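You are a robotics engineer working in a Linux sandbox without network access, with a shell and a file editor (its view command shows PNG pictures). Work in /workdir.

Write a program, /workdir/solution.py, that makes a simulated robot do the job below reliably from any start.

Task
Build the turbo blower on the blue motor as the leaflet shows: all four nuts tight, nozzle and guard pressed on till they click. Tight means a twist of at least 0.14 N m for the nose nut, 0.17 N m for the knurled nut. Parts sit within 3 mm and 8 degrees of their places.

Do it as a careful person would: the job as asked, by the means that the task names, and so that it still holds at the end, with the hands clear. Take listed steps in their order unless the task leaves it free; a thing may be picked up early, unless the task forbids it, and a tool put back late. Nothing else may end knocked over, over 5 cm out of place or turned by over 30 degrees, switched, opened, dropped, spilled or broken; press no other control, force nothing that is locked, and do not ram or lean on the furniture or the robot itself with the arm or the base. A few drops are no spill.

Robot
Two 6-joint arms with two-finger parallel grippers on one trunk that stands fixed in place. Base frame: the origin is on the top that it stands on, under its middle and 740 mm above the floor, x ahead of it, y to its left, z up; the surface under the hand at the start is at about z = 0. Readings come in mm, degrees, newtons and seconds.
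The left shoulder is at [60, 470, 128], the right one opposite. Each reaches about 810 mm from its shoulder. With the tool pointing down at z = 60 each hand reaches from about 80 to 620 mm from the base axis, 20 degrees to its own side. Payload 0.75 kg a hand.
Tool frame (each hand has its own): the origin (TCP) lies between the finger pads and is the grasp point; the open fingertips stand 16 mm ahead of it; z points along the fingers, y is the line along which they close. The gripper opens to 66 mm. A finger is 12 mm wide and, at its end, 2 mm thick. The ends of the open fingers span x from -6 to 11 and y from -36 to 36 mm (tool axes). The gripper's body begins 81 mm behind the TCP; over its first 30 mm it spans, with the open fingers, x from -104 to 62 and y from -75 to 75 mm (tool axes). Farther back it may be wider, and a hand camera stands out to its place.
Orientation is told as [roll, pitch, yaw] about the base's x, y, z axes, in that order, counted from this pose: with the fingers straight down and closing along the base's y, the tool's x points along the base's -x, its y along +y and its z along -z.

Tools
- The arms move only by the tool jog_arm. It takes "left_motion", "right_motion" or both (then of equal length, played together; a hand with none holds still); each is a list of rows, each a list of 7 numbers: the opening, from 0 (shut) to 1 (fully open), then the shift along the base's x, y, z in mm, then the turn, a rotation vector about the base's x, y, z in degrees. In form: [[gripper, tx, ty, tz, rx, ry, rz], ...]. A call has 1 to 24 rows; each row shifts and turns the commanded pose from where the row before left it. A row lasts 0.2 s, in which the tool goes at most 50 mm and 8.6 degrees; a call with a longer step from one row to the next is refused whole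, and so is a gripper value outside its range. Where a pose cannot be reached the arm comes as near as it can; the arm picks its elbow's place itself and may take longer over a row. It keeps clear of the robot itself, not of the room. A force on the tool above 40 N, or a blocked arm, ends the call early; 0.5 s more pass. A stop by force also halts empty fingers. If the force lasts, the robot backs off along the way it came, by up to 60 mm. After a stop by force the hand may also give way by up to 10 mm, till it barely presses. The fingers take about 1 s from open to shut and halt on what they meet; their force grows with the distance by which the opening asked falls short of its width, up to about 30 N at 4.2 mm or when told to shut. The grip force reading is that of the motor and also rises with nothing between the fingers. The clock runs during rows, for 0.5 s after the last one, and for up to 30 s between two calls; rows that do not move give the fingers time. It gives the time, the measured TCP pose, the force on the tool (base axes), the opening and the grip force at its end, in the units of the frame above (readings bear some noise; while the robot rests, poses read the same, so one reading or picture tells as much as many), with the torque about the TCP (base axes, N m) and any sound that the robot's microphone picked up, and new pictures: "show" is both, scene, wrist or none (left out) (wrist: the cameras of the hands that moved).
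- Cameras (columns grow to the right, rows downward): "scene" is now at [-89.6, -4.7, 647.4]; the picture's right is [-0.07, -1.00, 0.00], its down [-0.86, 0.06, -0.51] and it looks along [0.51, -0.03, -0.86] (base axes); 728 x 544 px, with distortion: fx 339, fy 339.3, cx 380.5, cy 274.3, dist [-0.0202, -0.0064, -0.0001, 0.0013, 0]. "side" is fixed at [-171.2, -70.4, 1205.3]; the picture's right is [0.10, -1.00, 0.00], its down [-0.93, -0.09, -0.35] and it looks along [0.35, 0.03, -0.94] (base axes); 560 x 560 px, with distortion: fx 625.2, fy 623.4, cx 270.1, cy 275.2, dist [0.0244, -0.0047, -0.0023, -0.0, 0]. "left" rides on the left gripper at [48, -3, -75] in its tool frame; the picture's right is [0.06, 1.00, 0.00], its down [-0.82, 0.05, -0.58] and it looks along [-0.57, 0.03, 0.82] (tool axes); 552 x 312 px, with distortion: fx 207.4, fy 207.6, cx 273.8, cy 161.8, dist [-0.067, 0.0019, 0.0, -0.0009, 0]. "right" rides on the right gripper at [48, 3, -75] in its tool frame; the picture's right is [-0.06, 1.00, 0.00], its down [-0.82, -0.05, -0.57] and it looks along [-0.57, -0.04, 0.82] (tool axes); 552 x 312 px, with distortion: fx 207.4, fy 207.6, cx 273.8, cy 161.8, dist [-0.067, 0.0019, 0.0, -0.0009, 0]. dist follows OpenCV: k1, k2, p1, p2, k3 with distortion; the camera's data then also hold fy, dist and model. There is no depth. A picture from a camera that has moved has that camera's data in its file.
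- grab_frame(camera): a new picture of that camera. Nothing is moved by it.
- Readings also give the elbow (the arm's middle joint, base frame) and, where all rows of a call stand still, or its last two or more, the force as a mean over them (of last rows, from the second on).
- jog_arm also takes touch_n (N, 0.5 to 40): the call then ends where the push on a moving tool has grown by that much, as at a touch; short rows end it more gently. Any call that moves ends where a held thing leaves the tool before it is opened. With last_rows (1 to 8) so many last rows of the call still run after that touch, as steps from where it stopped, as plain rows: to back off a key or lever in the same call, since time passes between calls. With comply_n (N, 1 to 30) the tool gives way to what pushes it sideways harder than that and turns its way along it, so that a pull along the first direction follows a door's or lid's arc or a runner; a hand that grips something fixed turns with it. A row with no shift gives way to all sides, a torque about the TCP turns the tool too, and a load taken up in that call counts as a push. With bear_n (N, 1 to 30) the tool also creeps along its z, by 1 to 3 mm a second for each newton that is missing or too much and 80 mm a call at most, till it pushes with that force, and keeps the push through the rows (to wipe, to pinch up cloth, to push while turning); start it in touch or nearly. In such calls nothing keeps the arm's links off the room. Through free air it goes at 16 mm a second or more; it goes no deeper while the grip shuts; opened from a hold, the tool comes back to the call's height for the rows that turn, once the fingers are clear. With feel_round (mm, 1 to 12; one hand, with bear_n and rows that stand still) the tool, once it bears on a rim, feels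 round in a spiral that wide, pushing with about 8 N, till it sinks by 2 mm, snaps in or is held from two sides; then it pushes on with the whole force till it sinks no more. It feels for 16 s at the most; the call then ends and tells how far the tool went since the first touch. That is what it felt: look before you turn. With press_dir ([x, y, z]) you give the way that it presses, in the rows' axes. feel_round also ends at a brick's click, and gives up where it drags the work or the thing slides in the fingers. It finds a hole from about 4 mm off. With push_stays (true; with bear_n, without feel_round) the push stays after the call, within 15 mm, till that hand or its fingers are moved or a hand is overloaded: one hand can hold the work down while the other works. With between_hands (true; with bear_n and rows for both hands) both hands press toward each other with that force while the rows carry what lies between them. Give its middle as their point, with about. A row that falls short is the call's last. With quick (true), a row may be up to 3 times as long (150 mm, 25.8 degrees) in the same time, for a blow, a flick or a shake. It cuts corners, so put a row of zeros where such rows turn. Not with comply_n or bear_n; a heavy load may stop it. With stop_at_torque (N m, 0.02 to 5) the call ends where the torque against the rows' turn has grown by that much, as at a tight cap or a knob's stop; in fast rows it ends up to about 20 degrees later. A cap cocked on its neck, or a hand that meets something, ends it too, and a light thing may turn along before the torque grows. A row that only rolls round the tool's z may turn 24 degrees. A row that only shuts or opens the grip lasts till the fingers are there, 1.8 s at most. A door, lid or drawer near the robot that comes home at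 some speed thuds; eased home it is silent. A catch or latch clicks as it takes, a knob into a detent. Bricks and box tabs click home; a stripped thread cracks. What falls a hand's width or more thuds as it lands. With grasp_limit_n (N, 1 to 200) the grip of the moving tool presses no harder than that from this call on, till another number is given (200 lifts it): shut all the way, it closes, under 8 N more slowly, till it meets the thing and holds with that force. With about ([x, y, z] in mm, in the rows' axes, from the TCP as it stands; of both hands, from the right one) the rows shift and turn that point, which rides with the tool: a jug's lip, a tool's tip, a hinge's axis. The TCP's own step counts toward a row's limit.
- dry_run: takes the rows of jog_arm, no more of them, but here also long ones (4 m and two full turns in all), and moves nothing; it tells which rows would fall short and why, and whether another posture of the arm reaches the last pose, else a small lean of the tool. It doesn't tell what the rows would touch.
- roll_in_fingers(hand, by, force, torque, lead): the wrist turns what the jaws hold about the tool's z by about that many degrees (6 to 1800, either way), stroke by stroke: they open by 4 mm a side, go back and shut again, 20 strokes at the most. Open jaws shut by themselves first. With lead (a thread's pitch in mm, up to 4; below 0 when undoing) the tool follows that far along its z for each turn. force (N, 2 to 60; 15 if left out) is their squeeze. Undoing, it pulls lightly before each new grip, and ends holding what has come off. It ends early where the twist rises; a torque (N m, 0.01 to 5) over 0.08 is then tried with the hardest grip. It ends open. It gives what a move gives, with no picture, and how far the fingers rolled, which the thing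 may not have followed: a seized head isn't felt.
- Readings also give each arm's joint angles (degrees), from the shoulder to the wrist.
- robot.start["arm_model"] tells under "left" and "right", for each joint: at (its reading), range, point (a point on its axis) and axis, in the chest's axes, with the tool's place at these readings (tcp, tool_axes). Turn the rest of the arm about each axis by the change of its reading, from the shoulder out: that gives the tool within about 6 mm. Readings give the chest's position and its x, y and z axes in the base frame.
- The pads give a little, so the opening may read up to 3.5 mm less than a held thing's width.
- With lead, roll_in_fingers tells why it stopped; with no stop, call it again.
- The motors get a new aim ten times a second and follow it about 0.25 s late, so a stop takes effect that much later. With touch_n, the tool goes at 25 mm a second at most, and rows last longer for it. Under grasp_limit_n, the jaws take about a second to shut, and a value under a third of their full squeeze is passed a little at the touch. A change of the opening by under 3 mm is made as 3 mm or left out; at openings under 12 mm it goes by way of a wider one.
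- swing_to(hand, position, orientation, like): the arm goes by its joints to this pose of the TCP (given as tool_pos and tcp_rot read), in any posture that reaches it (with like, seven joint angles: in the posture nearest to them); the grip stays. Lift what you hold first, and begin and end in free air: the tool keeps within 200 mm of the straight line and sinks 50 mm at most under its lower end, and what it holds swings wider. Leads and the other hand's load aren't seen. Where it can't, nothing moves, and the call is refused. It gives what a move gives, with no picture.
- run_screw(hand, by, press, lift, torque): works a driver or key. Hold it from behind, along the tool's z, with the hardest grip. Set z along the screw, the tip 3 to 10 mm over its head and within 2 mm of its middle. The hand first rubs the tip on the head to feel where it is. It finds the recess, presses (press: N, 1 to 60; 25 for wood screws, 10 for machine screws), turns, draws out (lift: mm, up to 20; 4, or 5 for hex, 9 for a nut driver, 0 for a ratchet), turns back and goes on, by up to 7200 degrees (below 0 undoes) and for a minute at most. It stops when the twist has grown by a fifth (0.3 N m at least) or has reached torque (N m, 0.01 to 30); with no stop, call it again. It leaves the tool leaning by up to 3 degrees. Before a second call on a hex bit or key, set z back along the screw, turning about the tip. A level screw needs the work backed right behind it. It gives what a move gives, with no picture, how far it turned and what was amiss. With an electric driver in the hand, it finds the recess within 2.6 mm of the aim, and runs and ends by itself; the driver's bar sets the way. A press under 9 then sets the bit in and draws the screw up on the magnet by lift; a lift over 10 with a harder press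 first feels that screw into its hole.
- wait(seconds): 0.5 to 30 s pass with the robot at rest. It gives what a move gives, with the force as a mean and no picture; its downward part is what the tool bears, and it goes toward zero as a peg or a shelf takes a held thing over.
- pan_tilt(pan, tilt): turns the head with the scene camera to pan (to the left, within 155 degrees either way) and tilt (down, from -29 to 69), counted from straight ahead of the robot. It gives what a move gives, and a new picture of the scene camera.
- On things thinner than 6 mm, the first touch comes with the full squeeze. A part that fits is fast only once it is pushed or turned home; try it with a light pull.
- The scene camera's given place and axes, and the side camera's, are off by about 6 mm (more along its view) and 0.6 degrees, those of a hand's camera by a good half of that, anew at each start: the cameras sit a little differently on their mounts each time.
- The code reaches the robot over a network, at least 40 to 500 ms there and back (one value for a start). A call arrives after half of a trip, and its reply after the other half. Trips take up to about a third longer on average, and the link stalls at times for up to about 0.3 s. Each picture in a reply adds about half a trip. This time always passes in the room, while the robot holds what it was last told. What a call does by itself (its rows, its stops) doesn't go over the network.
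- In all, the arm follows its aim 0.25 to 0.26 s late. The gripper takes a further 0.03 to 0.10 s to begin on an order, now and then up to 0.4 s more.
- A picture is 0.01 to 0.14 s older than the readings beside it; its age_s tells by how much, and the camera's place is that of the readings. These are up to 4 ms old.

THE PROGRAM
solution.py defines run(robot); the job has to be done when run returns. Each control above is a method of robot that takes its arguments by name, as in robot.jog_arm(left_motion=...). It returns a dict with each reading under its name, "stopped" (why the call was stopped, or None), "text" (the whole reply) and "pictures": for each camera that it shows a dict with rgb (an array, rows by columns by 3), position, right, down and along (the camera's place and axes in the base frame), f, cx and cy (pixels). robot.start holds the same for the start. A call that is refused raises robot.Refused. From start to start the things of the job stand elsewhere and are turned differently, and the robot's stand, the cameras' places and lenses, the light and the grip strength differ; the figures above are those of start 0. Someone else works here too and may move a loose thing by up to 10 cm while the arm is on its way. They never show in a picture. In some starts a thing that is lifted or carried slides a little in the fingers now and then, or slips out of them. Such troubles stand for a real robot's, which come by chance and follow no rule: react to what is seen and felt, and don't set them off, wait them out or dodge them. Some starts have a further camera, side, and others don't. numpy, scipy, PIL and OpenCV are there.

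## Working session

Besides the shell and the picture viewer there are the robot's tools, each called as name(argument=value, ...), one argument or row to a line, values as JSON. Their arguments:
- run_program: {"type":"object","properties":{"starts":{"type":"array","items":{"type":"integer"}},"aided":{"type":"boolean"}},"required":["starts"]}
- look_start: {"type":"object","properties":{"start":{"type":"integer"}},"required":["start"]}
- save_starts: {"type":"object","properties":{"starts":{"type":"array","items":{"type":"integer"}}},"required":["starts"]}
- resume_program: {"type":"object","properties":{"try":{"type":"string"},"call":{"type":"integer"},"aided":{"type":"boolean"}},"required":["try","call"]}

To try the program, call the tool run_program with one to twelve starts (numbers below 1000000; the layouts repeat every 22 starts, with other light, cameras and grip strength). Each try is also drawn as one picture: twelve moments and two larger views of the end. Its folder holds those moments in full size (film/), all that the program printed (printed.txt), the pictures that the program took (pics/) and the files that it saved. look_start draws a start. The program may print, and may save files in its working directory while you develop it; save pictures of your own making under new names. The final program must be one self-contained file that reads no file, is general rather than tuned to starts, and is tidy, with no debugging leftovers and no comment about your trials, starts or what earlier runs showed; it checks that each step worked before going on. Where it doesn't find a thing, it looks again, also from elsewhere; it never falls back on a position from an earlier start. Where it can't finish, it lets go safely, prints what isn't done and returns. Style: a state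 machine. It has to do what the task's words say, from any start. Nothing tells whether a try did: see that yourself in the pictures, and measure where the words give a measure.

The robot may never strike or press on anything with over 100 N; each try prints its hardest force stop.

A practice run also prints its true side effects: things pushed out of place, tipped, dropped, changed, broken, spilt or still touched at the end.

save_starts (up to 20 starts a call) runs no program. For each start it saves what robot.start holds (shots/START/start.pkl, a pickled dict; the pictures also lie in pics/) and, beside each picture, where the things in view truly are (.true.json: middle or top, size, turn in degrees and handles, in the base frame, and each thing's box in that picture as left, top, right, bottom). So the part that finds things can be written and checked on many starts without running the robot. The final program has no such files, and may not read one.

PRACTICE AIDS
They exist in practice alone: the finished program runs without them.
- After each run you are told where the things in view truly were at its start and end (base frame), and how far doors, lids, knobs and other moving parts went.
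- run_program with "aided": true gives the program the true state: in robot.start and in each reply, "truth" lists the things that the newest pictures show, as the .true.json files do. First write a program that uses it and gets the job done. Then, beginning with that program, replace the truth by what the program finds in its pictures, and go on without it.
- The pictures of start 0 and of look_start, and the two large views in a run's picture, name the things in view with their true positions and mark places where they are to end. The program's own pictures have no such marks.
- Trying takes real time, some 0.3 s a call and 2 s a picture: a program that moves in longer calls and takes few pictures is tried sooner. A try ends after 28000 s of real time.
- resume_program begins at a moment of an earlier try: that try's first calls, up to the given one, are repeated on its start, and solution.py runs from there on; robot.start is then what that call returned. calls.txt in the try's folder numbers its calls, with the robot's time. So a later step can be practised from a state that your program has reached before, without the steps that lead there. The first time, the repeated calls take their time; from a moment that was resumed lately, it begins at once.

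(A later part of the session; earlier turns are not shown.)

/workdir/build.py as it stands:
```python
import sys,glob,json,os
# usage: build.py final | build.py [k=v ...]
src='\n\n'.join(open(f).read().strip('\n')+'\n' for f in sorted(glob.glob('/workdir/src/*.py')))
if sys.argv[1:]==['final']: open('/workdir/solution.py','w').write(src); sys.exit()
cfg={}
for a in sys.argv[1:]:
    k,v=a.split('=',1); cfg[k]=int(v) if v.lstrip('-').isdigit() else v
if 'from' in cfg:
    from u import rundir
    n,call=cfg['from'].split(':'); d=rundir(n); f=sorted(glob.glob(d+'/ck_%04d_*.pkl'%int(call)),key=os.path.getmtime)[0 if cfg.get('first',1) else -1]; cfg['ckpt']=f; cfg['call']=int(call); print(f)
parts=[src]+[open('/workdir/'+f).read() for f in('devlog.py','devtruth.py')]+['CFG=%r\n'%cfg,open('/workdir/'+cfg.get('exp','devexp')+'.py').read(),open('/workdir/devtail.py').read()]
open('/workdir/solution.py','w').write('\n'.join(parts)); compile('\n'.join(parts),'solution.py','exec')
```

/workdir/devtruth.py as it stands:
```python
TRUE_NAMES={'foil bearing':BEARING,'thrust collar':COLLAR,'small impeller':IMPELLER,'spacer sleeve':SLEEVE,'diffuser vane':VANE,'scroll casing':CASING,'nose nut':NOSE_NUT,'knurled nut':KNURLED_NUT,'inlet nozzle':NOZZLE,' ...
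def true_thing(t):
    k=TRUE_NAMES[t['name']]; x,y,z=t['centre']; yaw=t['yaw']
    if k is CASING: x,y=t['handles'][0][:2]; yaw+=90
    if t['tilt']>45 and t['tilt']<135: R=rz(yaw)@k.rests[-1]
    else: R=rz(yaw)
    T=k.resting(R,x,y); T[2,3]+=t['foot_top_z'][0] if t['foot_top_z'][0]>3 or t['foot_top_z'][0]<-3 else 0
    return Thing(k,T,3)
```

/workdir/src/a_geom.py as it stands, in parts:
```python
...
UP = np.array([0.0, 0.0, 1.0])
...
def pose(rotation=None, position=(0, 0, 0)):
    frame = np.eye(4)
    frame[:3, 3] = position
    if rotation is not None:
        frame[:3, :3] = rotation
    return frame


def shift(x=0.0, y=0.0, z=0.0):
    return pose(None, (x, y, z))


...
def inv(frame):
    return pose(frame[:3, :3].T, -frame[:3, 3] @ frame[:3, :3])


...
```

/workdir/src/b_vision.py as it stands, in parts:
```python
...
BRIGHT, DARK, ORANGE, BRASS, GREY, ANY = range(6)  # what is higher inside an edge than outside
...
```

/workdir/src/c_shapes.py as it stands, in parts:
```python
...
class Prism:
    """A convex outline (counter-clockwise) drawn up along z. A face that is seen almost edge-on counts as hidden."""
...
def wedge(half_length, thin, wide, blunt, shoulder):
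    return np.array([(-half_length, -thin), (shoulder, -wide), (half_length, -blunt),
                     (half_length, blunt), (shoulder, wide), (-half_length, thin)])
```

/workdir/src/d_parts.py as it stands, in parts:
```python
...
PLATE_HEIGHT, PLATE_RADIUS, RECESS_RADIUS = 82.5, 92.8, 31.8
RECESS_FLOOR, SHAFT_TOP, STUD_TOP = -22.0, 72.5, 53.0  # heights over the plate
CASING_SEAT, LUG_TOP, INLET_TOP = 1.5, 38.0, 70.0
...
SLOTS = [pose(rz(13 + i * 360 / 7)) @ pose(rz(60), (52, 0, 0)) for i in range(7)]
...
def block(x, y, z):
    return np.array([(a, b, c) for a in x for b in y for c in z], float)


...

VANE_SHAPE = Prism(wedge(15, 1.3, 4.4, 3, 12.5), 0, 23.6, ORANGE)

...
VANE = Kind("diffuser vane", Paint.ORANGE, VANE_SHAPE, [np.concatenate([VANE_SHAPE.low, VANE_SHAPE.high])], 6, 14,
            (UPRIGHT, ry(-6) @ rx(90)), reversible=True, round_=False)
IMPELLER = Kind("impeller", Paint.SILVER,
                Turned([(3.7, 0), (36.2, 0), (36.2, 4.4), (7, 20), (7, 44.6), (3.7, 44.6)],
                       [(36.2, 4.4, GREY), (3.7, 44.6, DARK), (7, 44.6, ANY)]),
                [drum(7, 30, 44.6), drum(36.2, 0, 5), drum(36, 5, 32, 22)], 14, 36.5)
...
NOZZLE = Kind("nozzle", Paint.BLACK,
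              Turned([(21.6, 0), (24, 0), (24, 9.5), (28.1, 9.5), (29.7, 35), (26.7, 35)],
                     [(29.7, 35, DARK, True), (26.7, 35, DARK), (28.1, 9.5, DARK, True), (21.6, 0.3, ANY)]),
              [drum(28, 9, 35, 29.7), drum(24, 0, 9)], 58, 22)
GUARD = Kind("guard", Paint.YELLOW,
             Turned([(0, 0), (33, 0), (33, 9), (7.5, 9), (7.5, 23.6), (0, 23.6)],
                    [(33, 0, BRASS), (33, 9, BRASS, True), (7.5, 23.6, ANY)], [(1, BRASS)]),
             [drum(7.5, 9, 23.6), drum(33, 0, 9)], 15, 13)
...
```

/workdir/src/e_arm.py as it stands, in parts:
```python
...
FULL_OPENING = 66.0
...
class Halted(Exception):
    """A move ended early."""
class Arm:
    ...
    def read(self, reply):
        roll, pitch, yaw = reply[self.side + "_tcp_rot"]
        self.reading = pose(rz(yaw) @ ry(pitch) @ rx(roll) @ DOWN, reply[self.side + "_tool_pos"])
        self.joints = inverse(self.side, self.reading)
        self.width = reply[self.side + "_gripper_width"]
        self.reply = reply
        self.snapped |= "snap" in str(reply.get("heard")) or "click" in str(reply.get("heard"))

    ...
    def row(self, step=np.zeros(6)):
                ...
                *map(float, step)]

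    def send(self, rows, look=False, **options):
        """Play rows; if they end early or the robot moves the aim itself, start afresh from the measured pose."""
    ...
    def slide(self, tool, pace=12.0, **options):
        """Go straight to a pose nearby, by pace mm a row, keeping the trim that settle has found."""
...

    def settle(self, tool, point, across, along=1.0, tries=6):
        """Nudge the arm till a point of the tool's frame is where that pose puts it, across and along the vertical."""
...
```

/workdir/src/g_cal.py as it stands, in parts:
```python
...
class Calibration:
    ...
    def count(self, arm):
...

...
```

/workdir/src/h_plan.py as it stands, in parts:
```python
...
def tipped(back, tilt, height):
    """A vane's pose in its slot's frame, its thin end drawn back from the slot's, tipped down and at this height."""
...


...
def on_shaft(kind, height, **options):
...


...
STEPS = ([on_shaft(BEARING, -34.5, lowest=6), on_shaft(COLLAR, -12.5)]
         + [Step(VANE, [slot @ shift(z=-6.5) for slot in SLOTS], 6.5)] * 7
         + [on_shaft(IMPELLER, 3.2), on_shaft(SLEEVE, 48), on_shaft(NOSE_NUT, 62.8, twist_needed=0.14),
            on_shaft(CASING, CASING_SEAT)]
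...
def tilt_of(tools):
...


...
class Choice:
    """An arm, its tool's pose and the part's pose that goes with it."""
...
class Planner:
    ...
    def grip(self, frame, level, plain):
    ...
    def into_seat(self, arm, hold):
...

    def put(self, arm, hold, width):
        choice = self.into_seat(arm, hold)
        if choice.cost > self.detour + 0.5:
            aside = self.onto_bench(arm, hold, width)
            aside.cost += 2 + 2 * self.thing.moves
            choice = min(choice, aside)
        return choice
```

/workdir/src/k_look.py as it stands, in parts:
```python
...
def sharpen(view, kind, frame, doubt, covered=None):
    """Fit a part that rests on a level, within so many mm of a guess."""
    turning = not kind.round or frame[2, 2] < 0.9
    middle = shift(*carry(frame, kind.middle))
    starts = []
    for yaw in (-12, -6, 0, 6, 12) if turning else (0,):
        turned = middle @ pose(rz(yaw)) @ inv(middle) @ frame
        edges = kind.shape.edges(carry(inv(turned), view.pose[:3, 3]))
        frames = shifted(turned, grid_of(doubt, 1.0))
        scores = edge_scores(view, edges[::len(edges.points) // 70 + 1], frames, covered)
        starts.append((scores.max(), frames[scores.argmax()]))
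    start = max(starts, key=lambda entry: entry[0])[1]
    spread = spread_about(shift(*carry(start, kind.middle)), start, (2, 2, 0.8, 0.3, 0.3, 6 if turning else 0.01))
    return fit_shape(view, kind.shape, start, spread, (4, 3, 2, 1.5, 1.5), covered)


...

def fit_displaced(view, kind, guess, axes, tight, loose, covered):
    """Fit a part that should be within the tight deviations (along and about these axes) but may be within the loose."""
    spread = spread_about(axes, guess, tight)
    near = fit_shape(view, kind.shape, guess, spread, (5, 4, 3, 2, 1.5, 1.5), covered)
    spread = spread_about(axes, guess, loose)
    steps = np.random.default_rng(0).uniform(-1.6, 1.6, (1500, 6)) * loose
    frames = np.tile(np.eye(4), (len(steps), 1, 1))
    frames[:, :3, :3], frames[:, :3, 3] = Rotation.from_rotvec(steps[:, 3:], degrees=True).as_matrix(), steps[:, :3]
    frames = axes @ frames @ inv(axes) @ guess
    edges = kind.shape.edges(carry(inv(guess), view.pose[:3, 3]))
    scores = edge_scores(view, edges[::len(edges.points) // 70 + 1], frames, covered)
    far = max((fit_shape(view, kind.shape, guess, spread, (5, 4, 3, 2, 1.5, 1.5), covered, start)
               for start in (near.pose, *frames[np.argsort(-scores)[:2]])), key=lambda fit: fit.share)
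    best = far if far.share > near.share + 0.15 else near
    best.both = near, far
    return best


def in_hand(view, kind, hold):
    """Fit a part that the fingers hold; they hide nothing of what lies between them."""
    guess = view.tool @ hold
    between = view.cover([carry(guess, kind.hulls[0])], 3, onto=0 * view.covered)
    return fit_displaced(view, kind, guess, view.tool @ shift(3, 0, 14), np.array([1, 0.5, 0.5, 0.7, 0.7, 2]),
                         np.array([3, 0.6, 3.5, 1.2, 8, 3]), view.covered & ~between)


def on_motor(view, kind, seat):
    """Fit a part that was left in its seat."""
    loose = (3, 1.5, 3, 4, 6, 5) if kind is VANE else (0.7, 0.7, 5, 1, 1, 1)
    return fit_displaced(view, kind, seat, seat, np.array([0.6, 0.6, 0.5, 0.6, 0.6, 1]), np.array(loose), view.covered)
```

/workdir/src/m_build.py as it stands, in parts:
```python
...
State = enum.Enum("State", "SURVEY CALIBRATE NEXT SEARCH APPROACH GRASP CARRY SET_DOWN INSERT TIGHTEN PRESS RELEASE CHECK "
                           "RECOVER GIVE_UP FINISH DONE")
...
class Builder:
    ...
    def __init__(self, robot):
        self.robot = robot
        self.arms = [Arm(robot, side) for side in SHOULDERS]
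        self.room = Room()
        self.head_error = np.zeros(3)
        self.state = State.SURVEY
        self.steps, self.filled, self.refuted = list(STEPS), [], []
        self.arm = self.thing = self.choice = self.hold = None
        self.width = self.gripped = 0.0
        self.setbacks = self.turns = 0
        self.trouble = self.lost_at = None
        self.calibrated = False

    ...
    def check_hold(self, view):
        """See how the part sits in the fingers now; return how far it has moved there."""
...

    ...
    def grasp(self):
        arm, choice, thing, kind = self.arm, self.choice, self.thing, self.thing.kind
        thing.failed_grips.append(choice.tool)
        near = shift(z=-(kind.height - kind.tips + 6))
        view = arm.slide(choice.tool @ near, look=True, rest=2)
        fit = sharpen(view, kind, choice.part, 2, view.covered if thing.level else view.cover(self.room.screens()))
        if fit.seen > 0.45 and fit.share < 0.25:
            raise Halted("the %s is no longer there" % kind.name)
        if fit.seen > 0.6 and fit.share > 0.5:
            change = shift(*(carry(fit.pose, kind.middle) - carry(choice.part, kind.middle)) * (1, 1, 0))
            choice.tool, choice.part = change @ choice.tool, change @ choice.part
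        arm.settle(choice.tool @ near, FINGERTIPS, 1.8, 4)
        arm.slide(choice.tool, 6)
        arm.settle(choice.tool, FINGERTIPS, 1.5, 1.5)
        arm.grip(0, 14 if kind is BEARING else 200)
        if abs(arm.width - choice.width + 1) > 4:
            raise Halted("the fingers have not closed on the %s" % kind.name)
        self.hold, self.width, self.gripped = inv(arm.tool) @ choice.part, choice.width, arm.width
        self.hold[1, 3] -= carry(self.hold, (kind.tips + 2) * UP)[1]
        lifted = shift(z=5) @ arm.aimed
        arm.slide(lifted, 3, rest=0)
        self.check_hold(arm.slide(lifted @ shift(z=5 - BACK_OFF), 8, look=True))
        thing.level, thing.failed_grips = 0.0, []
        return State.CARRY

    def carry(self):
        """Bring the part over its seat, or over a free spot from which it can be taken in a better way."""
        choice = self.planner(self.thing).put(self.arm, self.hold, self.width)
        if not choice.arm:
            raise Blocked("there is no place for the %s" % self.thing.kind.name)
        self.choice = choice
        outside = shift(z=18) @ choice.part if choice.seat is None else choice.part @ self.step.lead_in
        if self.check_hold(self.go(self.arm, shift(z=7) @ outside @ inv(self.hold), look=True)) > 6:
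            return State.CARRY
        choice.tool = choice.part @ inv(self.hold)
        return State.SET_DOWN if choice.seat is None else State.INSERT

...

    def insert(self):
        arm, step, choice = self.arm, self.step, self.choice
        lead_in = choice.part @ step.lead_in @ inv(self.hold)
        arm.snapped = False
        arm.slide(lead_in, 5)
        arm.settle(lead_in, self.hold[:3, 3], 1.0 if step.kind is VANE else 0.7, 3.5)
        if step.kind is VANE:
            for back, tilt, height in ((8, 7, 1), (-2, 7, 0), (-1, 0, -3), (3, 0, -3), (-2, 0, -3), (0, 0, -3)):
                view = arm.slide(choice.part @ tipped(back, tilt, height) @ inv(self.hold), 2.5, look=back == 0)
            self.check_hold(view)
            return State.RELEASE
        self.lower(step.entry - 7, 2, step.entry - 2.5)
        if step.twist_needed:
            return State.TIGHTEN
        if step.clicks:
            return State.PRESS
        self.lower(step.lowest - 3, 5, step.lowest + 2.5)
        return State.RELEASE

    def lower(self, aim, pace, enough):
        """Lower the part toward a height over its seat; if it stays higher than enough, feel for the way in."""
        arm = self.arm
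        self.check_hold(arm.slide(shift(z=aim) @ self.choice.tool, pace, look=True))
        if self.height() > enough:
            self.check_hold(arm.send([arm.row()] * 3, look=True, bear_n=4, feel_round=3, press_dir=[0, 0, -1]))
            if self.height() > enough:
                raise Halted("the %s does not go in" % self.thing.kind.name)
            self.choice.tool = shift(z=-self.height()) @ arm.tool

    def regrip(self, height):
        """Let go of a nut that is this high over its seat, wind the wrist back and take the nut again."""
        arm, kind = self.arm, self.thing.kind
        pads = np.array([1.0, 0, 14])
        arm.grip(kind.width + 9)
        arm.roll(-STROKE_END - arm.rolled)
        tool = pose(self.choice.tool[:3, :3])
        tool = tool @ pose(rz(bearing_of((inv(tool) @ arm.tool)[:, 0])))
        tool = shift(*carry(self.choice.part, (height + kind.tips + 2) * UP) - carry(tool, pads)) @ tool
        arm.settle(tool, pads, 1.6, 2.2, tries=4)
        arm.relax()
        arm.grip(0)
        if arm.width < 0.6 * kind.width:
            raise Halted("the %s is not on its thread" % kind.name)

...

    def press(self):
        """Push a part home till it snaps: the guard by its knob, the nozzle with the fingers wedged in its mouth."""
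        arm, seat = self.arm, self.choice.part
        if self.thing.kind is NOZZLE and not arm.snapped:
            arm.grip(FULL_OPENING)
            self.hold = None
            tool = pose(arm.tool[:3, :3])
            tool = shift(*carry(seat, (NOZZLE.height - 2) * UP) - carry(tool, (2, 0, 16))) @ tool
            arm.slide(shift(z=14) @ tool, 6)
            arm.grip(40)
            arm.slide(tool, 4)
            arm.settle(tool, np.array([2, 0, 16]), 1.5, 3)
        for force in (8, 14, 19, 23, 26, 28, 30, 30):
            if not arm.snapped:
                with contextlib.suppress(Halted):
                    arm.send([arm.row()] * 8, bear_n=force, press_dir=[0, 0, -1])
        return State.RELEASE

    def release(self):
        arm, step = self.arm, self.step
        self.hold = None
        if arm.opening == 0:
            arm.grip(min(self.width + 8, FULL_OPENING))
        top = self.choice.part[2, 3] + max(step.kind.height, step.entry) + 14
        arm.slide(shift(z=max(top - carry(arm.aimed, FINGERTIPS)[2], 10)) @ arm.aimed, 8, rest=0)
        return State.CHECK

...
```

View /workdir/v/a.png

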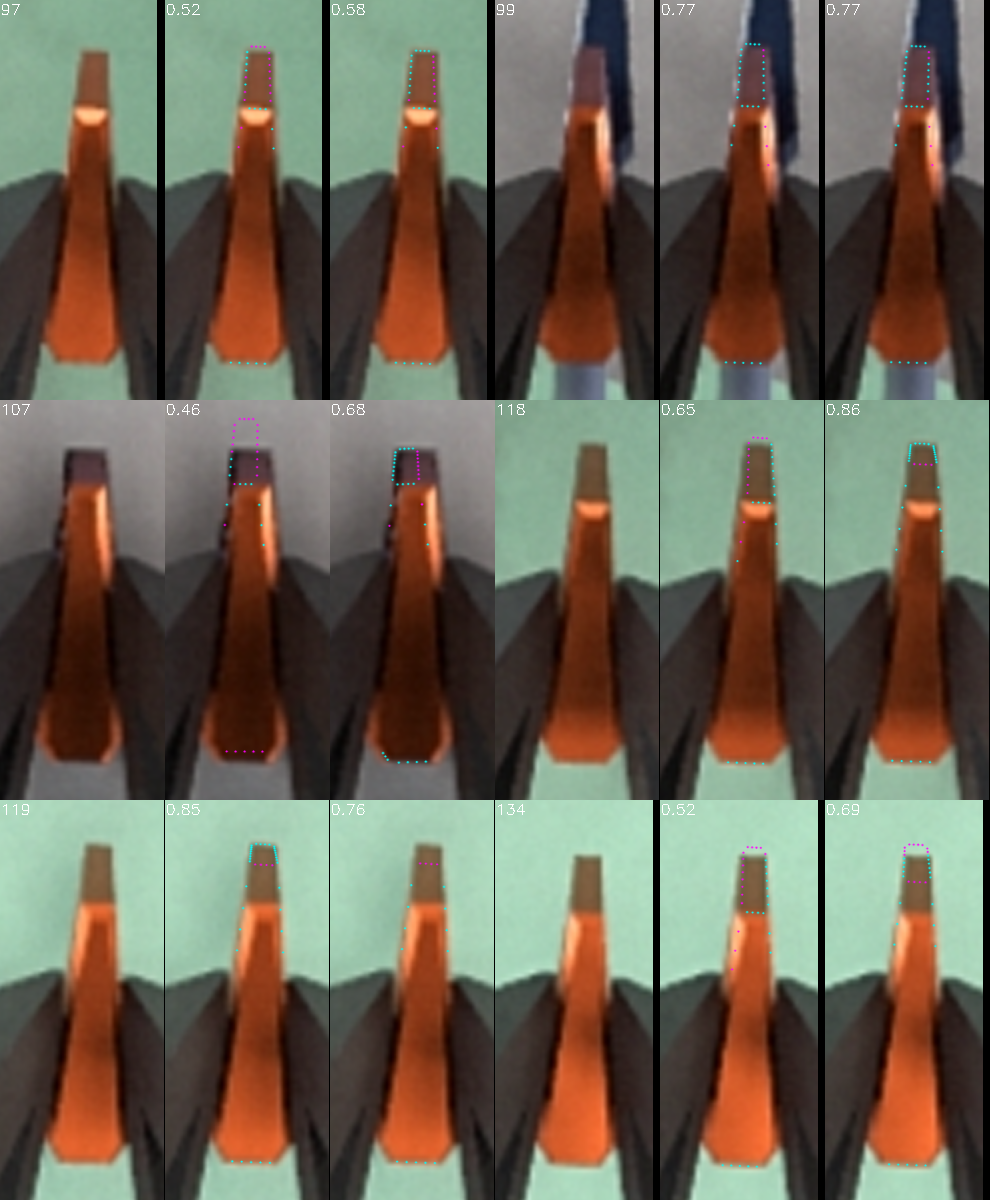

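```bash
cd /workdir && python - <<'E'
import re
def sub(f,a,b,n=1):
    s=open(f).read(); assert s.count(a)>=1,(f,a); open(f,'w').write(s.replace(a,b) if n==0 else s.replace(a,b,n))
open('ed.py','w').write('''def sub(f,a,b):
    f='/workdir/'+f; s=open(f).read(); assert s.count(a)==1,(f,s.count(a),a); open(f,'w').write(s.replace(a,b))
def between(f,a,b,new):
    f='/workdir/'+f; s=open(f).read(); i=s.index(a); j=s.index(b,i+1) if b else len(s); open(f,'w').write(s[:i]+new+s[j:])
''')
from ed import *
K='src/k_look.py'; M='src/m_build.py'; H='src/h_plan.py'
sub(K,'def fit_displaced(view, kind, guess,','def fit_displaced(view, shape, guess,')
s=open(K).read(); i=s.index('def fit_displaced'); j=s.index('def in_hand'); s=s[:i]+s[i:j].replace('kind.shape','shape')+s[j:]; open(K,'w').write(s)
sub(K,'best = far if far.share > near.share + 0.15 else near','best = far if near.share < 0.45 and far.share > near.share + 0.2 else near')
sub(K,'return fit_displaced(view, kind, guess, view.tool','return fit_displaced(view, kind.shape, guess, view.tool')
sub(K,'return fit_displaced(view, kind, seat, seat,','shape = SEATED_VANE_SHAPE if kind is VANE else kind.shape\n    return fit_displaced(view, shape, seat, seat,')
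sub('src/d_parts.py','VANE_SHAPE = Prism(wedge(15, 1.3, 4.4, 3, 12.5), 0, 23.6, ORANGE)','VANE_SHAPE, SEATED_VANE_SHAPE = (Prism(wedge(15, 1.3, 4.4, 3, 12.5), bottom, 23.6, ORANGE) for bottom in (0, SLOT_DEPTH))')
sub('src/d_parts.py','RECESS_FLOOR, SHAFT_TOP, STUD_TOP = -22.0, 72.5, 53.0  # heights over the plate','SHAFT_STEP, SHAFT_TOP, STUD_TOP, SLOT_DEPTH = 3.2, 72.5, 53.0, 6.5  # over and under the plate\'s top')
sub(H,'slot @ shift(z=-6.5) for slot in SLOTS], 6.5)]','slot @ shift(z=-SLOT_DEPTH) for slot in SLOTS], SLOT_DEPTH)]')
sub(H,'on_shaft(IMPELLER, 3.2)','on_shaft(IMPELLER, SHAFT_STEP)')
sub(H,'''    def put(self, arm, hold, width):
        choice = self.into_seat(arm, hold)
''','''    def put(self, arm, hold, width, trusted):
        choice = self.into_seat(arm, hold) if trusted else Choice()
''')
sub(M,'put(self.arm, self.hold, self.width)','put(self.arm, self.hold, self.width, self.misses < 2)')
sub(M,'''        self.setbacks = self.turns = 0
        self.trouble''','''        self.setbacks = self.turns = self.misses = 0
        self.trouble''')
sub(M,'''        thing.level, thing.failed_grips = 0.0, []
''','''        thing.level, thing.failed_grips, self.misses = 0.0, [], 0
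''')
between(M,'    def insert(self):','    def regrip','''    def insert(self):
        arm, step, choice = self.arm, self.step, self.choice
        lead_in = choice.part @ step.lead_in @ inv(self.hold)
        arm.snapped = False
        self.misses += 1
        arm.slide(lead_in, 5)
        arm.settle(lead_in, self.hold[:3, 3], 1.0 if step.kind is VANE else 0.7, 3.5)
        if step.kind is VANE:
            for back, tilt, height in ((8, 7, 1), (-2, 7, 0), (-1, 0, -3), (3, 0, -3), (-2, 0, -3), (0, 0, -3)):
                arm.slide(choice.part @ tipped(back, tilt, height) @ inv(self.hold), 2.5)
            if self.height() > 2:
                raise Halted("the vane does not go into its slot")
            return State.RELEASE
        self.lower(step.entry - 7, 2, step.entry - 2.5, look=True)
        if step.twist_needed:
            return State.TIGHTEN
        if step.clicks:
            return State.PRESS
        above_step = shift(z=SHAFT_STEP - choice.seat[2, 3] + 6) @ choice.tool
        if choice.seat[2, 3] < 0:
            arm.slide(above_step, 6)
            arm.settle(above_step, self.hold[:3, 3], 1.0, 5)
        self.lower(step.lowest - 3, 5, step.lowest + 2.5)
        return State.PRESS if step.lowest else State.RELEASE

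    def lower(self, aim, pace, enough, look=False):
        """Lower the part toward a height over its seat; if it stays higher than enough, feel for the way in."""
        arm = self.arm
        view = arm.slide(shift(z=aim) @ self.choice.tool, pace, look=look)
        if view:
            self.check_hold(view)
        if self.height() > enough:
            self.check_hold(arm.send([arm.row()] * 3, look=True, bear_n=4, feel_round=3, press_dir=[0, 0, -1]))
            if self.height() > enough:
                raise Halted("the %s does not go in" % self.thing.kind.name)
            self.choice.tool = shift(z=-self.height()) @ arm.tool

''')
between(M,'    def press(self):','    def release','''    def press(self):
        """Push a part home: the guard by its knob, the nozzle with the fingers in its mouth, the bearing by its top."""
        arm, step, kind = self.arm, self.step, self.step.kind
        if kind is not GUARD and not arm.snapped:
            opening, depth = (40, 2) if kind is NOZZLE else (17, 0)
            lowest = min(block((-1.6, 8.5), (0,), (16,)), key=lambda corner: carry(arm.tool, corner)[2])
            tip = lowest if tilt_of(arm.tool) > 8 else np.array([3, 0, 16])
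            height = self.height()
            arm.grip(min(self.width + 8, FULL_OPENING))
            self.hold = None
            tool = pose(self.choice.tool[:3, :3])
            tool = shift(*carry(self.choice.part, (kind.height - depth) * UP) - carry(tool, tip)) @ tool
            arm.slide(shift(z=height + depth + 8) @ tool, 6)
            arm.grip(opening)
            arm.settle(shift(z=height + depth + 6) @ tool, tip, 1.5, 4)
            arm.slide(tool, 4)
        for force in (8, 14, 19, 23, 26, 28, 30, 30):
            if not arm.snapped:
                with contextlib.suppress(Halted):
                    arm.send([arm.row()] * 8, bear_n=force, press_dir=[0, 0, -1])
            if not step.clicks and (arm.tool - tool)[2, 3] < 2:
                break
        return State.RELEASE

''')
E
sed -i 's/^sub(M.*//' /dev/null; python build.py
```

```text
sed: couldn't edit /dev/null: not a regular file
```

run_program(
  starts=[0,1,2,3,4,5,6,7],
  aided=true,
)

```text
start 0: the program ran to its end; ended at 2171 s after 882 calls; force stops 1, the hardest at 49 N; side effects: none; picture: runs/025_start0/film.png
truly, at the start (base frame, mm): foil bearing middle [425.0, 78.0, 11.0], turned -8.0 degrees; thrust collar middle [321.0, 387.0, 8.0], turned 58.0 degrees; small impeller middle [230.0, 233.0, 23.0], turned 158.0 degrees; spacer sleeve middle [196.0, -67.0, 8.0], turned -18.0 degrees; diffuser vane middle [303.0, 62.0, 12.0], turned 120.0 degrees; diffuser vane middle [298.0, 180.0, 12.0], turned 89.0 degrees; diffuser vane middle [221.0, 117.0, 12.0], turned 32.0 degrees; diffuser vane middle [358.0, 457.0, 12.0], turned 52.0 degrees; diffuser vane middle [317.0, 266.0, 12.0], turned 115.0 degrees; diffuser vane middle [288.0, 119.0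, 12.0], turned 63.0 degrees; diffuser vane middle [429.0, 279.0, 12.0], turned -137.0 degrees; scroll casing middle [380.0, -275.0, 35.0], turned 177.0 degrees; nose nut middle [131.0, 197.0, 10.0], turned -84.0 degrees; knurled nut middle [223.0, -298.0, 9.0], turned -41.0 degrees; knurled nut middle [262.0, -202.0, 9.0], turned -178.0 degrees; knurled nut middle [108.0, -344.0, 9.0], turned 106.0 degrees
truly, at the end (base frame, mm): foil bearing middle [320.0, -50.0, 59.0], turned 31.0 degrees; thrust collar middle [320.0, -50.0, 78.0], turned -75.0 degrees; small impeller middle [320.0, -49.0, 108.0], turned -111.0 degrees; spacer sleeve middle [320.0, -50.0, 138.0], turned 85.0 degrees; diffuser vane middle [361.0, -82.0, 88.0], turned 21.0 degrees; diffuser vane middle [298.0, -3.0, 88.0], turned 176.0 degrees; diffuser vane middle [279.0, -83.0, 88.0], turned -81.0 degrees; diffuser vane middle [371.0, -38.0, 88.0], turned 73.0 degrees; diffuser vane middle [320.0, -102.0, 88.0], turned -30.0 degrees; diffuser vane middle [270.0, -38.0, 88.0], turned -132.0 degrees; scroll casing middle [314.0, -59.0, 119.0], turned -101.0 degrees; nose nut middle [320.0, -50.0, 158.0], turned 74.0 degrees; knurled nut middle [341.0, -127.0, 131.0], turned 67.0 degrees; knurled nut middle [259.0, 2.0, 131.0], turned -160.0 degrees; knurled nut middle [386.0, -4.0, 131.0], turned -132.0 degrees; inlet nozzle middle [254.0, -452.0, 18.0], turned -56.0 degrees
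end DONE left 0 built 15 calls 882 ['#336 the vane does not go into its slot', '#347 the vane does not go into its slot', '#740 stopped in row 6 (right hand): the force', '#786 the knurled nut is not to be found', '#851 the knurled nut is not to be found'] 6

start 1: the program ran to its end; ended at 809 s after 360 calls; force stops 1, the hardest at 46 N; side effects: none; picture: runs/025_start1/film.png
truly, at the start (base frame, mm): foil bearing middle [300.0, 197.0, 11.0], turned -122.0 degrees; thrust collar middle [467.0, 377.0, 8.0], turned -102.0 degrees; small impeller middle [276.0, 372.0, 23.0], turned -131.0 degrees; spacer sleeve middle [264.0, 52.0, 8.0], turned 65.0 degrees; diffuser vane middle [181.0, 23.0, 12.0], turned 171.0 degrees; diffuser vane middle [428.0, 5.0, 3.0], turned 80.0 degrees; diffuser vane middle [235.0, 219.0, 12.0], turned 87.0 degrees; diffuser vane middle [130.0, 176.0, 12.0], turned 89.0 degrees; diffuser vane middle [481.0, 135.0, 12.0], turned 123.0 degrees; diffuser vane middle [424.0, 74.0, 12.0], turned -97.0 degrees; diffuser vane middle [490.0, 46.0, 12.0], turned 9.0 degrees; scroll casing middle [363.0, -255.0, 35.0], turned -129.0 degrees; nose nut middle [124.0, -84.0, 10.0], turned -153.0 degrees; knurled nut middle [198.0, -56.0, 9.0], turned 124.0 degrees; knurled nut middle [73.0, -107.0, 9.0], turned 33.0 degrees; knurled nut middle [106.0, -215.0, 9.0], turned 101.0 degrees
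truly, at the end (base frame, mm): foil bearing middle [320.0, -50.0, 59.0], turned 122.0 degrees; thrust collar middle [320.0, -50.0, 78.0], turned 141.0 degrees; small impeller middle [276.0, 372.0, 23.0], turned -131.0 degrees; spacer sleeve middle [264.0, 52.0, 8.0], turned 65.0 degrees; diffuser vane middle [297.0, -3.0, 88.0], turned 176.0 degrees; diffuser vane middle [433.0, 28.0, 3.0], turned 89.0 degrees; diffuser vane middle [270.0, -38.0, 88.0], turned -132.0 degrees; diffuser vane middle [371.0, -38.0, 88.0], turned 73.0 degrees; diffuser vane middle [343.0, -3.0, 88.0], turned 124.0 degrees; diffuser vane middle [279.0, -82.0, 88.0], turned -81.0 degrees; diffuser vane middle [361.0, -83.0, 88.0], turned 22.0 degrees; scroll casing middle [363.0, -255.0, 35.0], turned -129.0 degrees; nose nut middle [124.0, -84.0, 10.0], turned -153.0 degrees; knurled nut middle [198.0, -56.0, 9.0], turned 124.0 degrees; knurled nut middle [73.0, -107.0, 9.0], turned 33.0 degrees; knurled nut middle [106.0, -215.0, 9.0], turned 101.0 degrees
end DONE left 0 built 8 calls 360 ['#130 the vane does not go into its slot', '#194 stopped in row 4 (left hand): the force ', '#264 the fingers have not closed on the diffu', '#279 the fingers have not closed on the diffu', '#292 the fingers have not closed on the diffu'] 10

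start 2: the program ran to its end; ended at 1851 s after 780 calls; force stops 3, the hardest at 40 N; side effects: none; picture: runs/025_start2/film.png
truly, at the start (base frame, mm): foil bearing middle [191.0, 250.0, 11.0], turned -141.0 degrees; thrust collar middle [276.0, 487.0, 8.0], turned 101.0 degrees; small impeller middle [-37.0, 239.0, 23.0], turned 121.0 degrees; spacer sleeve middle [467.0, 223.0, 8.0], turned 94.0 degrees; diffuser vane middle [269.0, 176.0, 12.0], turned -146.0 degrees; diffuser vane middle [398.0, 163.0, 12.0], turned -48.0 degrees; diffuser vane middle [391.0, 346.0, 12.0], turned 109.0 degrees; diffuser vane middle [241.0, 341.0, 12.0], turned -61.0 degrees; diffuser vane middle [462.0, 464.0, 12.0], turned -180.0 degrees; diffuser vane middle [92.0, 44.0, 12.0], turned -143.0 degrees; diffuser vane middle [348.0, 170.0, 12.0], turned 146.0 degrees; scroll casing middle [386.0, -131.0, 35.0], turned 80.0 degrees; nose nut middle [338.0, -301.0, 10.0], turned 150.0 degrees; knurled nut middle [158.0, -306.0, 9.0], turned 104.0 degrees; knurled nut middle [144.0, -127.0, 9.0], turned -35.0 degrees; knurled nut middle [202.0, -113.0, 9.0], turned 161.0 degrees
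truly, at the end (base frame, mm): foil bearing middle [270.0, 50.0, 59.0], turned -143.0 degrees; thrust collar middle [270.0, 50.0, 78.0], turned -4.0 degrees; small impeller middle [270.0, 50.0, 108.0], turned -150.0 degrees; spacer sleeve middle [270.0, 50.0, 138.0], turned 135.0 degrees; diffuser vane middle [229.0, 17.0, 88.0], turned -82.0 degrees; diffuser vane middle [220.0, 62.0, 88.0], turned -133.0 degrees; diffuser vane middle [321.0, 61.0, 88.0], turned 73.0 degrees; diffuser vane middle [292.0, 96.0, 88.0], turned 124.0 degrees; diffuser vane middle [270.0, -2.0, 88.0], turned -30.0 degrees; diffuser vane middle [310.0, 18.0, 88.0], turned 21.0 degrees; scroll casing middle [266.0, 42.0, 119.0], turned -90.0 degrees; nose nut middle [270.0, 50.0, 158.0], turned 63.0 degrees; knurled nut middle [335.0, 96.0, 131.0], turned -55.0 degrees; knurled nut middle [291.0, -27.0, 131.0], turned 37.0 degrees; knurled nut middle [209.0, 102.0, 131.0], turned 167.0 degrees; inlet nozzle middle [271.0, 50.0, 163.0], turned -135.0 degrees
end DONE left 0 built 18 calls 780 ['#90 the vane does not go into its slot', '#101 the vane does not go into its slot', '#145 the vane does not go into its slot', '#156 the vane does not go into its slot', '#206 the vane does not go into its slot'] 5

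start 3: the program ran to its end; ended at 1590 s after 805 calls; force stops 0; side effects: none; picture: runs/025_start3/film.png
truly, at the start (base frame, mm): foil bearing middle [188.0, 126.0, 11.0], turned 126.0 degrees; thrust collar middle [169.0, 212.0, 8.0], turned 92.0 degrees; small impeller middle [360.0, 534.0, 23.0], turned 176.0 degrees; spacer sleeve middle [170.0, 327.0, 8.0], turned 165.0 degrees; diffuser vane middle [208.0, 285.0, 12.0], turned 66.0 degrees; diffuser vane middle [310.0, 276.0, 12.0], turned 116.0 degrees; diffuser vane middle [347.0, 229.0, 12.0], turned -140.0 degrees; diffuser vane middle [393.0, 170.0, 12.0], turned -2.0 degrees; diffuser vane middle [446.0, 341.0, 12.0], turned 87.0 degrees; diffuser vane middle [298.0, 443.0, 12.0], turned 29.0 degrees; diffuser vane middle [318.0, 160.0, 12.0], turned 55.0 degrees; scroll casing middle [446.0, -204.0, 35.0], turned -172.0 degrees; nose nut middle [146.0, 3.0, 10.0], turned -176.0 degrees; knurled nut middle [300.0, -153.0, 9.0], turned -33.0 degrees; knurled nut middle [64.0, -148.0, 9.0], turned 1.0 degrees; knurled nut middle [180.0, -179.0, 9.0], turned 163.0 degrees
truly, at the end (base frame, mm): foil bearing middle [320.0, 50.0, 59.0], turned 125.0 degrees; thrust collar middle [320.0, 50.0, 78.0], turned 92.0 degrees; small impeller middle [320.0, 50.0, 108.0], turned 55.0 degrees; spacer sleeve middle [320.0, 50.0, 138.0], turned 58.0 degrees; diffuser vane middle [361.0, 18.0, 88.0], turned 21.0 degrees; diffuser vane middle [320.0, -2.0, 88.0], turned -30.0 degrees; diffuser vane middle [280.0, 17.0, 88.0], turned -82.0 degrees; diffuser vane middle [269.0, 61.0, 88.0], turned -132.0 degrees; diffuser vane middle [371.0, 61.0, 88.0], turned 73.0 degrees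; diffuser vane middle [298.0, 97.0, 88.0], turned 176.0 degrees; diffuser vane middle [343.0, 97.0, 88.0], turned 124.0 degrees; scroll casing middle [316.0, 42.0, 119.0], turned -90.0 degrees; nose nut middle [320.0, 50.0, 158.0], turned 1.0 degrees; knurled nut middle [259.0, 101.0, 131.0], turned -54.0 degrees; knurled nut middle [341.0, -27.0, 131.0], turned 129.0 degrees; knurled nut middle [386.0, 96.0, 131.0], turned -9.0 degrees
end DONE left 0 built 18 calls 805 ['#228 the vane does not go into its slot'] 1

start 4: the program ran to its end; ended at 1630 s after 838 calls; force stops 1, the hardest at 40 N; side effects: none; picture: runs/025_start4/film.png
truly, at the start (base frame, mm): foil bearing middle [84.0, 69.0, 11.0], turned -32.0 degrees; thrust collar middle [319.0, 236.0, 8.0], turned 124.0 degrees; small impeller middle [265.0, 326.0, 23.0], turned -25.0 degrees; spacer sleeve middle [451.0, 230.0, 8.0], turned -16.0 degrees; diffuser vane middle [297.0, 116.0, 12.0], turned 74.0 degrees; diffuser vane middle [491.0, 319.0, 12.0], turned 113.0 degrees; diffuser vane middle [173.0, 36.0, 12.0], turned 155.0 degrees; diffuser vane middle [260.0, 413.0, 12.0], turned 148.0 degrees; diffuser vane middle [264.0, 201.0, 12.0], turned 70.0 degrees; diffuser vane middle [456.0, 137.0, 12.0], turned -124.0 degrees; diffuser vane middle [444.0, -16.0, 12.0], turned -165.0 degrees; scroll casing middle [464.0, -204.0, 35.0], turned -122.0 degrees; nose nut middle [213.0, 92.0, 10.0], turned 52.0 degrees; knurled nut middle [225.0, -140.0, 9.0], turned 144.0 degrees; knurled nut middle [399.0, -378.0, 9.0], turned -33.0 degrees; knurled nut middle [332.0, -389.0, 9.0], turned 159.0 degrees
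truly, at the end (base frame, mm): foil bearing middle [320.0, 0.0, 59.0], turned 116.0 degrees; thrust collar middle [320.0, 0.0, 78.0], turned 67.0 degrees; small impeller middle [320.0, 0.0, 108.0], turned -86.0 degrees; spacer sleeve middle [319.0, 0.0, 138.0], turned -78.0 degrees; diffuser vane middle [371.0, 11.0, 88.0], turned 73.0 degrees; diffuser vane middle [298.0, 47.0, 88.0], turned 176.0 degrees; diffuser vane middle [279.0, -32.0, 88.0], turned -81.0 degrees; diffuser vane middle [320.0, -52.0, 88.0], turned -30.0 degrees; diffuser vane middle [269.0, 11.0, 88.0], turned -132.0 degrees; diffuser vane middle [343.0, 47.0, 88.0], turned 124.0 degrees; diffuser vane middle [360.0, -33.0, 88.0], turned 21.0 degrees; scroll casing middle [317.0, -8.0, 119.0], turned -90.0 degrees; nose nut middle [320.0, 0.0, 158.0], turned -24.0 degrees; knurled nut middle [341.0, -77.0, 131.0], turned 138.0 degrees; knurled nut middle [271.0, 177.0, 9.0], turned -32.0 degrees; knurled nut middle [259.0, 51.0, 136.0], turned -138.0 degrees
end DONE left 0 built 14 calls 838 ['#115 the vane does not go into its slot', '#126 the vane does not go into its slot', '#181 the vane does not go into its slot', '#194 the vane does not go into its slot', '#218 the vane does not go into its slot'] 16

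start 5: the program ran to its end; ended at 1326 s after 530 calls; force stops 16, the hardest at 62 N; side effects: none; picture: runs/025_start5/film.png
truly, at the start (base frame, mm): foil bearing middle [219.0, 409.0, 11.0], turned 39.0 degrees; thrust collar middle [121.0, 98.0, 8.0], turned 174.0 degrees; small impeller middle [208.0, 188.0, 23.0], turned 108.0 degrees; spacer sleeve middle [445.0, 306.0, 8.0], turned 74.0 degrees; diffuser vane middle [226.0, 106.0, 12.0], turned -55.0 degrees; diffuser vane middle [282.0, 470.0, 12.0], turned 79.0 degrees; diffuser vane middle [386.0, 430.0, 3.0], turned -124.0 degrees; diffuser vane middle [434.0, 139.0, 12.0], turned 76.0 degrees; diffuser vane middle [446.0, 185.0, 12.0], turned -86.0 degrees; diffuser vane middle [420.0, -6.0, 12.0], turned 89.0 degrees; diffuser vane middle [430.0, -75.0, 12.0], turned -170.0 degrees; scroll casing middle [427.0, -431.0, 35.0], turned -86.0 degrees; nose nut middle [188.0, -415.0, 10.0], turned 59.0 degrees; knurled nut middle [222.0, 54.0, 9.0], turned 152.0 degrees; knurled nut middle [162.0, -240.0, 9.0], turned 98.0 degrees; knurled nut middle [467.0, -16.0, 9.0], turned 15.0 degrees
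truly, at the end (base frame, mm): foil bearing middle [320.0, 0.0, 62.0], turned 135.0 degrees; thrust collar middle [320.0, 0.0, 80.0], turned 173.0 degrees; small impeller middle [208.0, 188.0, 23.0], turned 108.0 degrees; spacer sleeve middle [445.0, 306.0, 8.0], turned 74.0 degrees; diffuser vane middle [320.0, -52.0, 88.0], turned -31.0 degrees; diffuser vane middle [280.0, -32.0, 88.0], turned -81.0 degrees; diffuser vane middle [380.0, 428.0, 3.0], turned -109.0 degrees; diffuser vane middle [298.0, 47.0, 88.0], turned 176.0 degrees; diffuser vane middle [278.0, 10.0, 87.0], turned -138.0 degrees; diffuser vane middle [371.0, 11.0, 88.0], turned 73.0 degrees; diffuser vane middle [361.0, -32.0, 88.0], turned 22.0 degrees; scroll casing middle [427.0, -431.0, 35.0], turned -86.0 degrees; nose nut middle [188.0, -415.0, 10.0], turned 59.0 degrees; knurled nut middle [222.0, 54.0, 9.0], turned 152.0 degrees; knurled nut middle [162.0, -240.0, 9.0], turned 98.0 degrees; knurled nut middle [467.0, -16.0, 9.0], turned 15.0 degrees
end DONE left 0 built 8 calls 530 ['#104 the vane does not go into its slot', '#191 stopped in row 4 (left hand): the force ', '#195 stopped in row 3 (left hand): the force ', '#235 stopped in row 2 (left hand): the force ', '#250 stopped in row 1 (left hand): the force '] 17

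start 6: the program ran to its end; ended at 1022 s after 413 calls; force stops 0; side effects: none; picture: runs/025_start6/film.png
truly, at the start (base frame, mm): foil bearing middle [249.0, 278.0, 11.0], turned -38.0 degrees; thrust collar middle [246.0, 107.0, 8.0], turned -90.0 degrees; small impeller middle [161.0, 341.0, 23.0], turned -61.0 degrees; spacer sleeve middle [409.0, -108.0, 8.0], turned -15.0 degrees; diffuser vane middle [419.0, 276.0, 12.0], turned -154.0 degrees; diffuser vane middle [276.0, 6.0, 12.0], turned 127.0 degrees; diffuser vane middle [182.0, 31.0, 12.0], turned -132.0 degrees; diffuser vane middle [90.0, 136.0, 12.0], turned -22.0 degrees; diffuser vane middle [391.0, -67.0, 12.0], turned -103.0 degrees; diffuser vane middle [413.0, 125.0, 12.0], turned 155.0 degrees; diffuser vane middle [135.0, -92.0, 12.0], turned 99.0 degrees; scroll casing middle [447.0, -355.0, 35.0], turned 87.0 degrees; nose nut middle [93.0, -205.0, 10.0], turned 94.0 degrees; knurled nut middle [324.0, -328.0, 9.0], turned 18.0 degrees; knurled nut middle [269.0, -241.0, 9.0], turned 119.0 degrees; knurled nut middle [266.0, -437.0, 9.0], turned 128.0 degrees
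truly, at the end (base frame, mm): foil bearing middle [270.0, -100.0, 59.0], turned -36.0 degrees; thrust collar middle [270.0, -100.0, 78.0], turned -37.0 degrees; small impeller middle [161.0, 341.0, 23.0], turned -61.0 degrees; spacer sleeve middle [409.0, -108.0, 8.0], turned -15.0 degrees; diffuser vane middle [321.0, -88.0, 88.0], turned 73.0 degrees; diffuser vane middle [101.0, -121.0, 3.0], turned 4.0 degrees; diffuser vane middle [247.0, -53.0, 88.0], turned 176.0 degrees; diffuser vane middle [229.0, -133.0, 88.0], turned -81.0 degrees; diffuser vane middle [220.0, -88.0, 88.0], turned -132.0 degrees; diffuser vane middle [293.0, -53.0, 88.0], turned 124.0 degrees; diffuser vane middle [311.0, -132.0, 88.0], turned 21.0 degrees; scroll casing middle [447.0, -355.0, 35.0], turned 87.0 degrees; nose nut middle [93.0, -205.0, 10.0], turned 94.0 degrees; knurled nut middle [324.0, -328.0, 9.0], turned 18.0 degrees; knurled nut middle [269.0, -241.0, 9.0], turned 119.0 degrees; knurled nut middle [266.0, -437.0, 9.0], turned 128.0 degrees
end DONE left 0 built 8 calls 413 ['#113 the vane does not go into its slot', '#282 the vane does not go into its slot', '#333 the vane does not go into its slot', '#344 the vane does not go into its slot', '#371 the vane does not go into its slot'] 10

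start 7: the program ran to its end; ended at 1373 s after 578 calls; force stops 1, the hardest at 60 N; side effects: none; picture: runs/025_start7/film.png
truly, at the start (base frame, mm): foil bearing middle [261.0, 557.0, 11.0], turned -8.0 degrees; thrust collar middle [20.0, 152.0, 8.0], turned -140.0 degrees; small impeller middle [264.0, 276.0, 23.0], turned -68.0 degrees; spacer sleeve middle [519.0, 107.0, 8.0], turned 37.0 degrees; diffuser vane middle [483.0, 131.0, 12.0], turned -109.0 degrees; diffuser vane middle [372.0, 198.0, 12.0], turned -26.0 degrees; diffuser vane middle [213.0, 389.0, 12.0], turned -131.0 degrees; diffuser vane middle [111.0, 158.0, 12.0], turned 166.0 degrees; diffuser vane middle [201.0, 185.0, 12.0], turned 162.0 degrees; diffuser vane middle [453.0, 305.0, 12.0], turned -131.0 degrees; diffuser vane middle [330.0, -68.0, 12.0], turned 12.0 degrees; scroll casing middle [467.0, -124.0, 35.0], turned -163.0 degrees; nose nut middle [461.0, 66.0, 10.0], turned -45.0 degrees; knurled nut middle [46.0, -79.0, 9.0], turned 115.0 degrees; knurled nut middle [218.0, 133.0, 9.0], turned 111.0 degrees; knurled nut middle [175.0, 78.0, 9.0], turned -134.0 degrees
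truly, at the end (base frame, mm): foil bearing middle [320.0, 100.0, 59.0], turned -12.0 degrees; thrust collar middle [320.0, 100.0, 78.0], turned -67.0 degrees; small impeller middle [320.0, 100.0, 108.0], turned 4.0 degrees; spacer sleeve middle [320.0, 100.0, 138.0], turned -58.0 degrees; diffuser vane middle [361.0, 67.0, 88.0], turned 22.0 degrees; diffuser vane middle [269.0, 111.0, 88.0], turned -134.0 degrees; diffuser vane middle [297.0, 147.0, 88.0], turned 176.0 degrees; diffuser vane middle [371.0, 111.0, 88.0], turned 72.0 degrees; diffuser vane middle [279.0, 67.0, 88.0], turned -81.0 degrees; diffuser vane middle [320.0, 48.0, 88.0], turned -30.0 degrees; scroll casing middle [315.0, 91.0, 119.0], turned -90.0 degrees; nose nut middle [320.0, 100.0, 158.0], turned 72.0 degrees; knurled nut middle [265.0, 287.0, 9.0], turned 116.0 degrees; knurled nut middle [218.0, 133.0, 9.0], turned 111.0 degrees; knurled nut middle [386.0, 146.0, 131.0], turned -82.0 degrees; inlet nozzle middle [318.0, -385.0, 18.0], turned -7.0 degrees
end DONE left 0 built 13 calls 578 ['#235 the vane does not go into its slot', '#506 stopped in row 9 (left hand): the force ', '#509 no clear way for the left arm', '#512 no clear way for the left arm', '#515 no clear way for the left arm'] 9
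```

```bash
cd /workdir && ls runs | tail -9 && for s in 0 1 2 3 4 5 6 7; do echo "== $s"; grep -B0 '^!!' runs/025_start$s/trace.txt | cut -c1-90 | uniq -c; done
```

```text
024_start3
025_start0
025_start1
025_start2
025_start3
025_start4
025_start5
025_start6
025_start7
== 0
      1 !! the vane does not go into its slot
      1 --
      1 !! the vane does not go into its slot
      1 --
      1 !! stopped in row 6 (right hand): the force on the tool passed its limit at 49 N (the read
      1 --
      1 !! the knurled nut is not to be found
      1 --
      1 !! the knurled nut is not to be found
      1 --
      1 !! the knurled nut is not to be found
== 1
      1 !! the vane does not go into its slot
      1 --
      1 !! stopped in row 4 (left hand): the force on the tool passed its limit at 46 N (the readi
      1 --
      1 !! the fingers have not closed on the diffuser vane
      1 --
      1 !! the fingers have not closed on the diffuser vane
      1 --
      1 !! the fingers have not closed on the diffuser vane
      1 --
      1 !! the fingers have not closed on the diffuser vane
      1 --
      1 !! the fingers have not closed on the diffuser vane
      1 --
      1 !! the fingers have not closed on the diffuser vane
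      1 --
      1 !! the fingers have not closed on the diffuser vane
      1 --
      1 !! the fingers have not closed on the diffuser vane
== 2
      1 !! the vane does not go into its slot
      1 --
      1 !! the vane does not go into its slot
      1 --
      1 !! the vane does not go into its slot
      1 --
      1 !! the vane does not go into its slot
      1 --
      1 !! the vane does not go into its slot
== 3
      1 !! the vane does not go into its slot
== 4
      1 !! the vane does not go into its slot
      1 --
      1 !! the vane does not go into its slot
      1 --
      1 !! the vane does not go into its slot
      1 --
      1 !! the vane does not go into its slot
      1 --
      1 !! the vane does not go into its slot
      1 --
      1 !! the vane does not go into its slot
      1 --
      1 !! the vane does not go into its slot
      1 --
      1 !! the vane does not go into its slot
      1 --
      1 !! the right arm does not come to its aim
      1 --
      1 !! the knurled nut does not go in
      1 --
      1 !! the knurled nut does not go in
      1 --
      1 !! the knurled nut does not go in
      1 --
      1 !! stopped in row 5 (left hand): the force on the tool passed its limit at 40 N (the readi
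      1 --
      1 !! the knurled nut does not go in
      1 --
      1 !! the knurled nut does not go in
      1 --
      1 !! the knurled nut does not go in
== 5
      1 !! the vane does not go into its slot
      1 --
      1 !! stopped in row 4 (left hand): the force on the tool passed its limit at 40 N (the readi
      1 --
      1 !! stopped in row 3 (left hand): the force on the tool passed its limit at 40 N (the readi
      1 --
      1 !! stopped in row 2 (left hand): the force on the tool passed its limit at 43 N (the readi
      1 --
      1 !! stopped in row 1 (left hand): the force on the tool passed its limit at 43 N (the readi
      1 --
      1 !! stopped in row 2 (left hand): the force on the tool passed its limit at 50 N (the readi
      1 --
      1 !! stopped in row 2 (right hand): the force on the tool passed its limit at 62 N (the read
      1 --
      1 !! stopped in row 2 (right hand): the force on the tool passed its limit at 49 N (the read
      1 --
      1 !! stopped in row 2 (right hand): the force on the tool passed its limit at 40 N (the read
      1 --
      1 !! stopped in row 2 (right hand): the force on the tool passed its limit at 40 N (the read
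      1 --
      1 !! stopped in row 2 (left hand): the force on the tool passed its limit at 40 N (the readi
      1 --
      1 !! stopped in row 2 (left hand): the force on the tool passed its limit at 40 N (the readi
      1 --
      1 !! stopped in row 2 (left hand): the force on the tool passed its limit at 40 N (the readi
      1 --
      1 !! stopped in row 2 (left hand): the force on the tool passed its limit at 40 N (the readi
      1 --
      1 !! stopped in row 2 (left hand): the force on the tool passed its limit at 40 N (the readi
      1 --
      1 !! stopped in row 2 (left hand): the force on the tool passed its limit at 40 N (the readi
      1 --
      1 !! stopped in row 2 (left hand): the force on the tool passed its limit at 50 N (the readi
== 6
      1 !! the vane does not go into its slot
      1 --
      1 !! the vane does not go into its slot
      1 --
      1 !! the vane does not go into its slot
      1 --
      1 !! the vane does not go into its slot
      1 --
      1 !! the vane does not go into its slot
      1 --
      1 !! the vane does not go into its slot
      1 --
      1 !! the fingers have not closed on the diffuser vane
      1 --
      1 !! no clear way for the right arm
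      1 --
      1 !! no clear way for the right arm
      1 --
      1 !! no clear way for the right arm
== 7
      1 !! the vane does not go into its slot
      1 --
      1 !! stopped in row 9 (left hand): the force on the tool passed its limit at 60 N (the readi
      1 --
      1 !! no clear way for the left arm
      1 --
      1 !! no clear way for the left arm
      1 --
      1 !! no clear way for the left arm
      1 --
      1 !! no clear way for the left arm
      1 --
      1 !! the knurled nut does not go in
      1 --
      1 !! the knurled nut does not go in
      1 --
      1 !! the knurled nut does not go in
```

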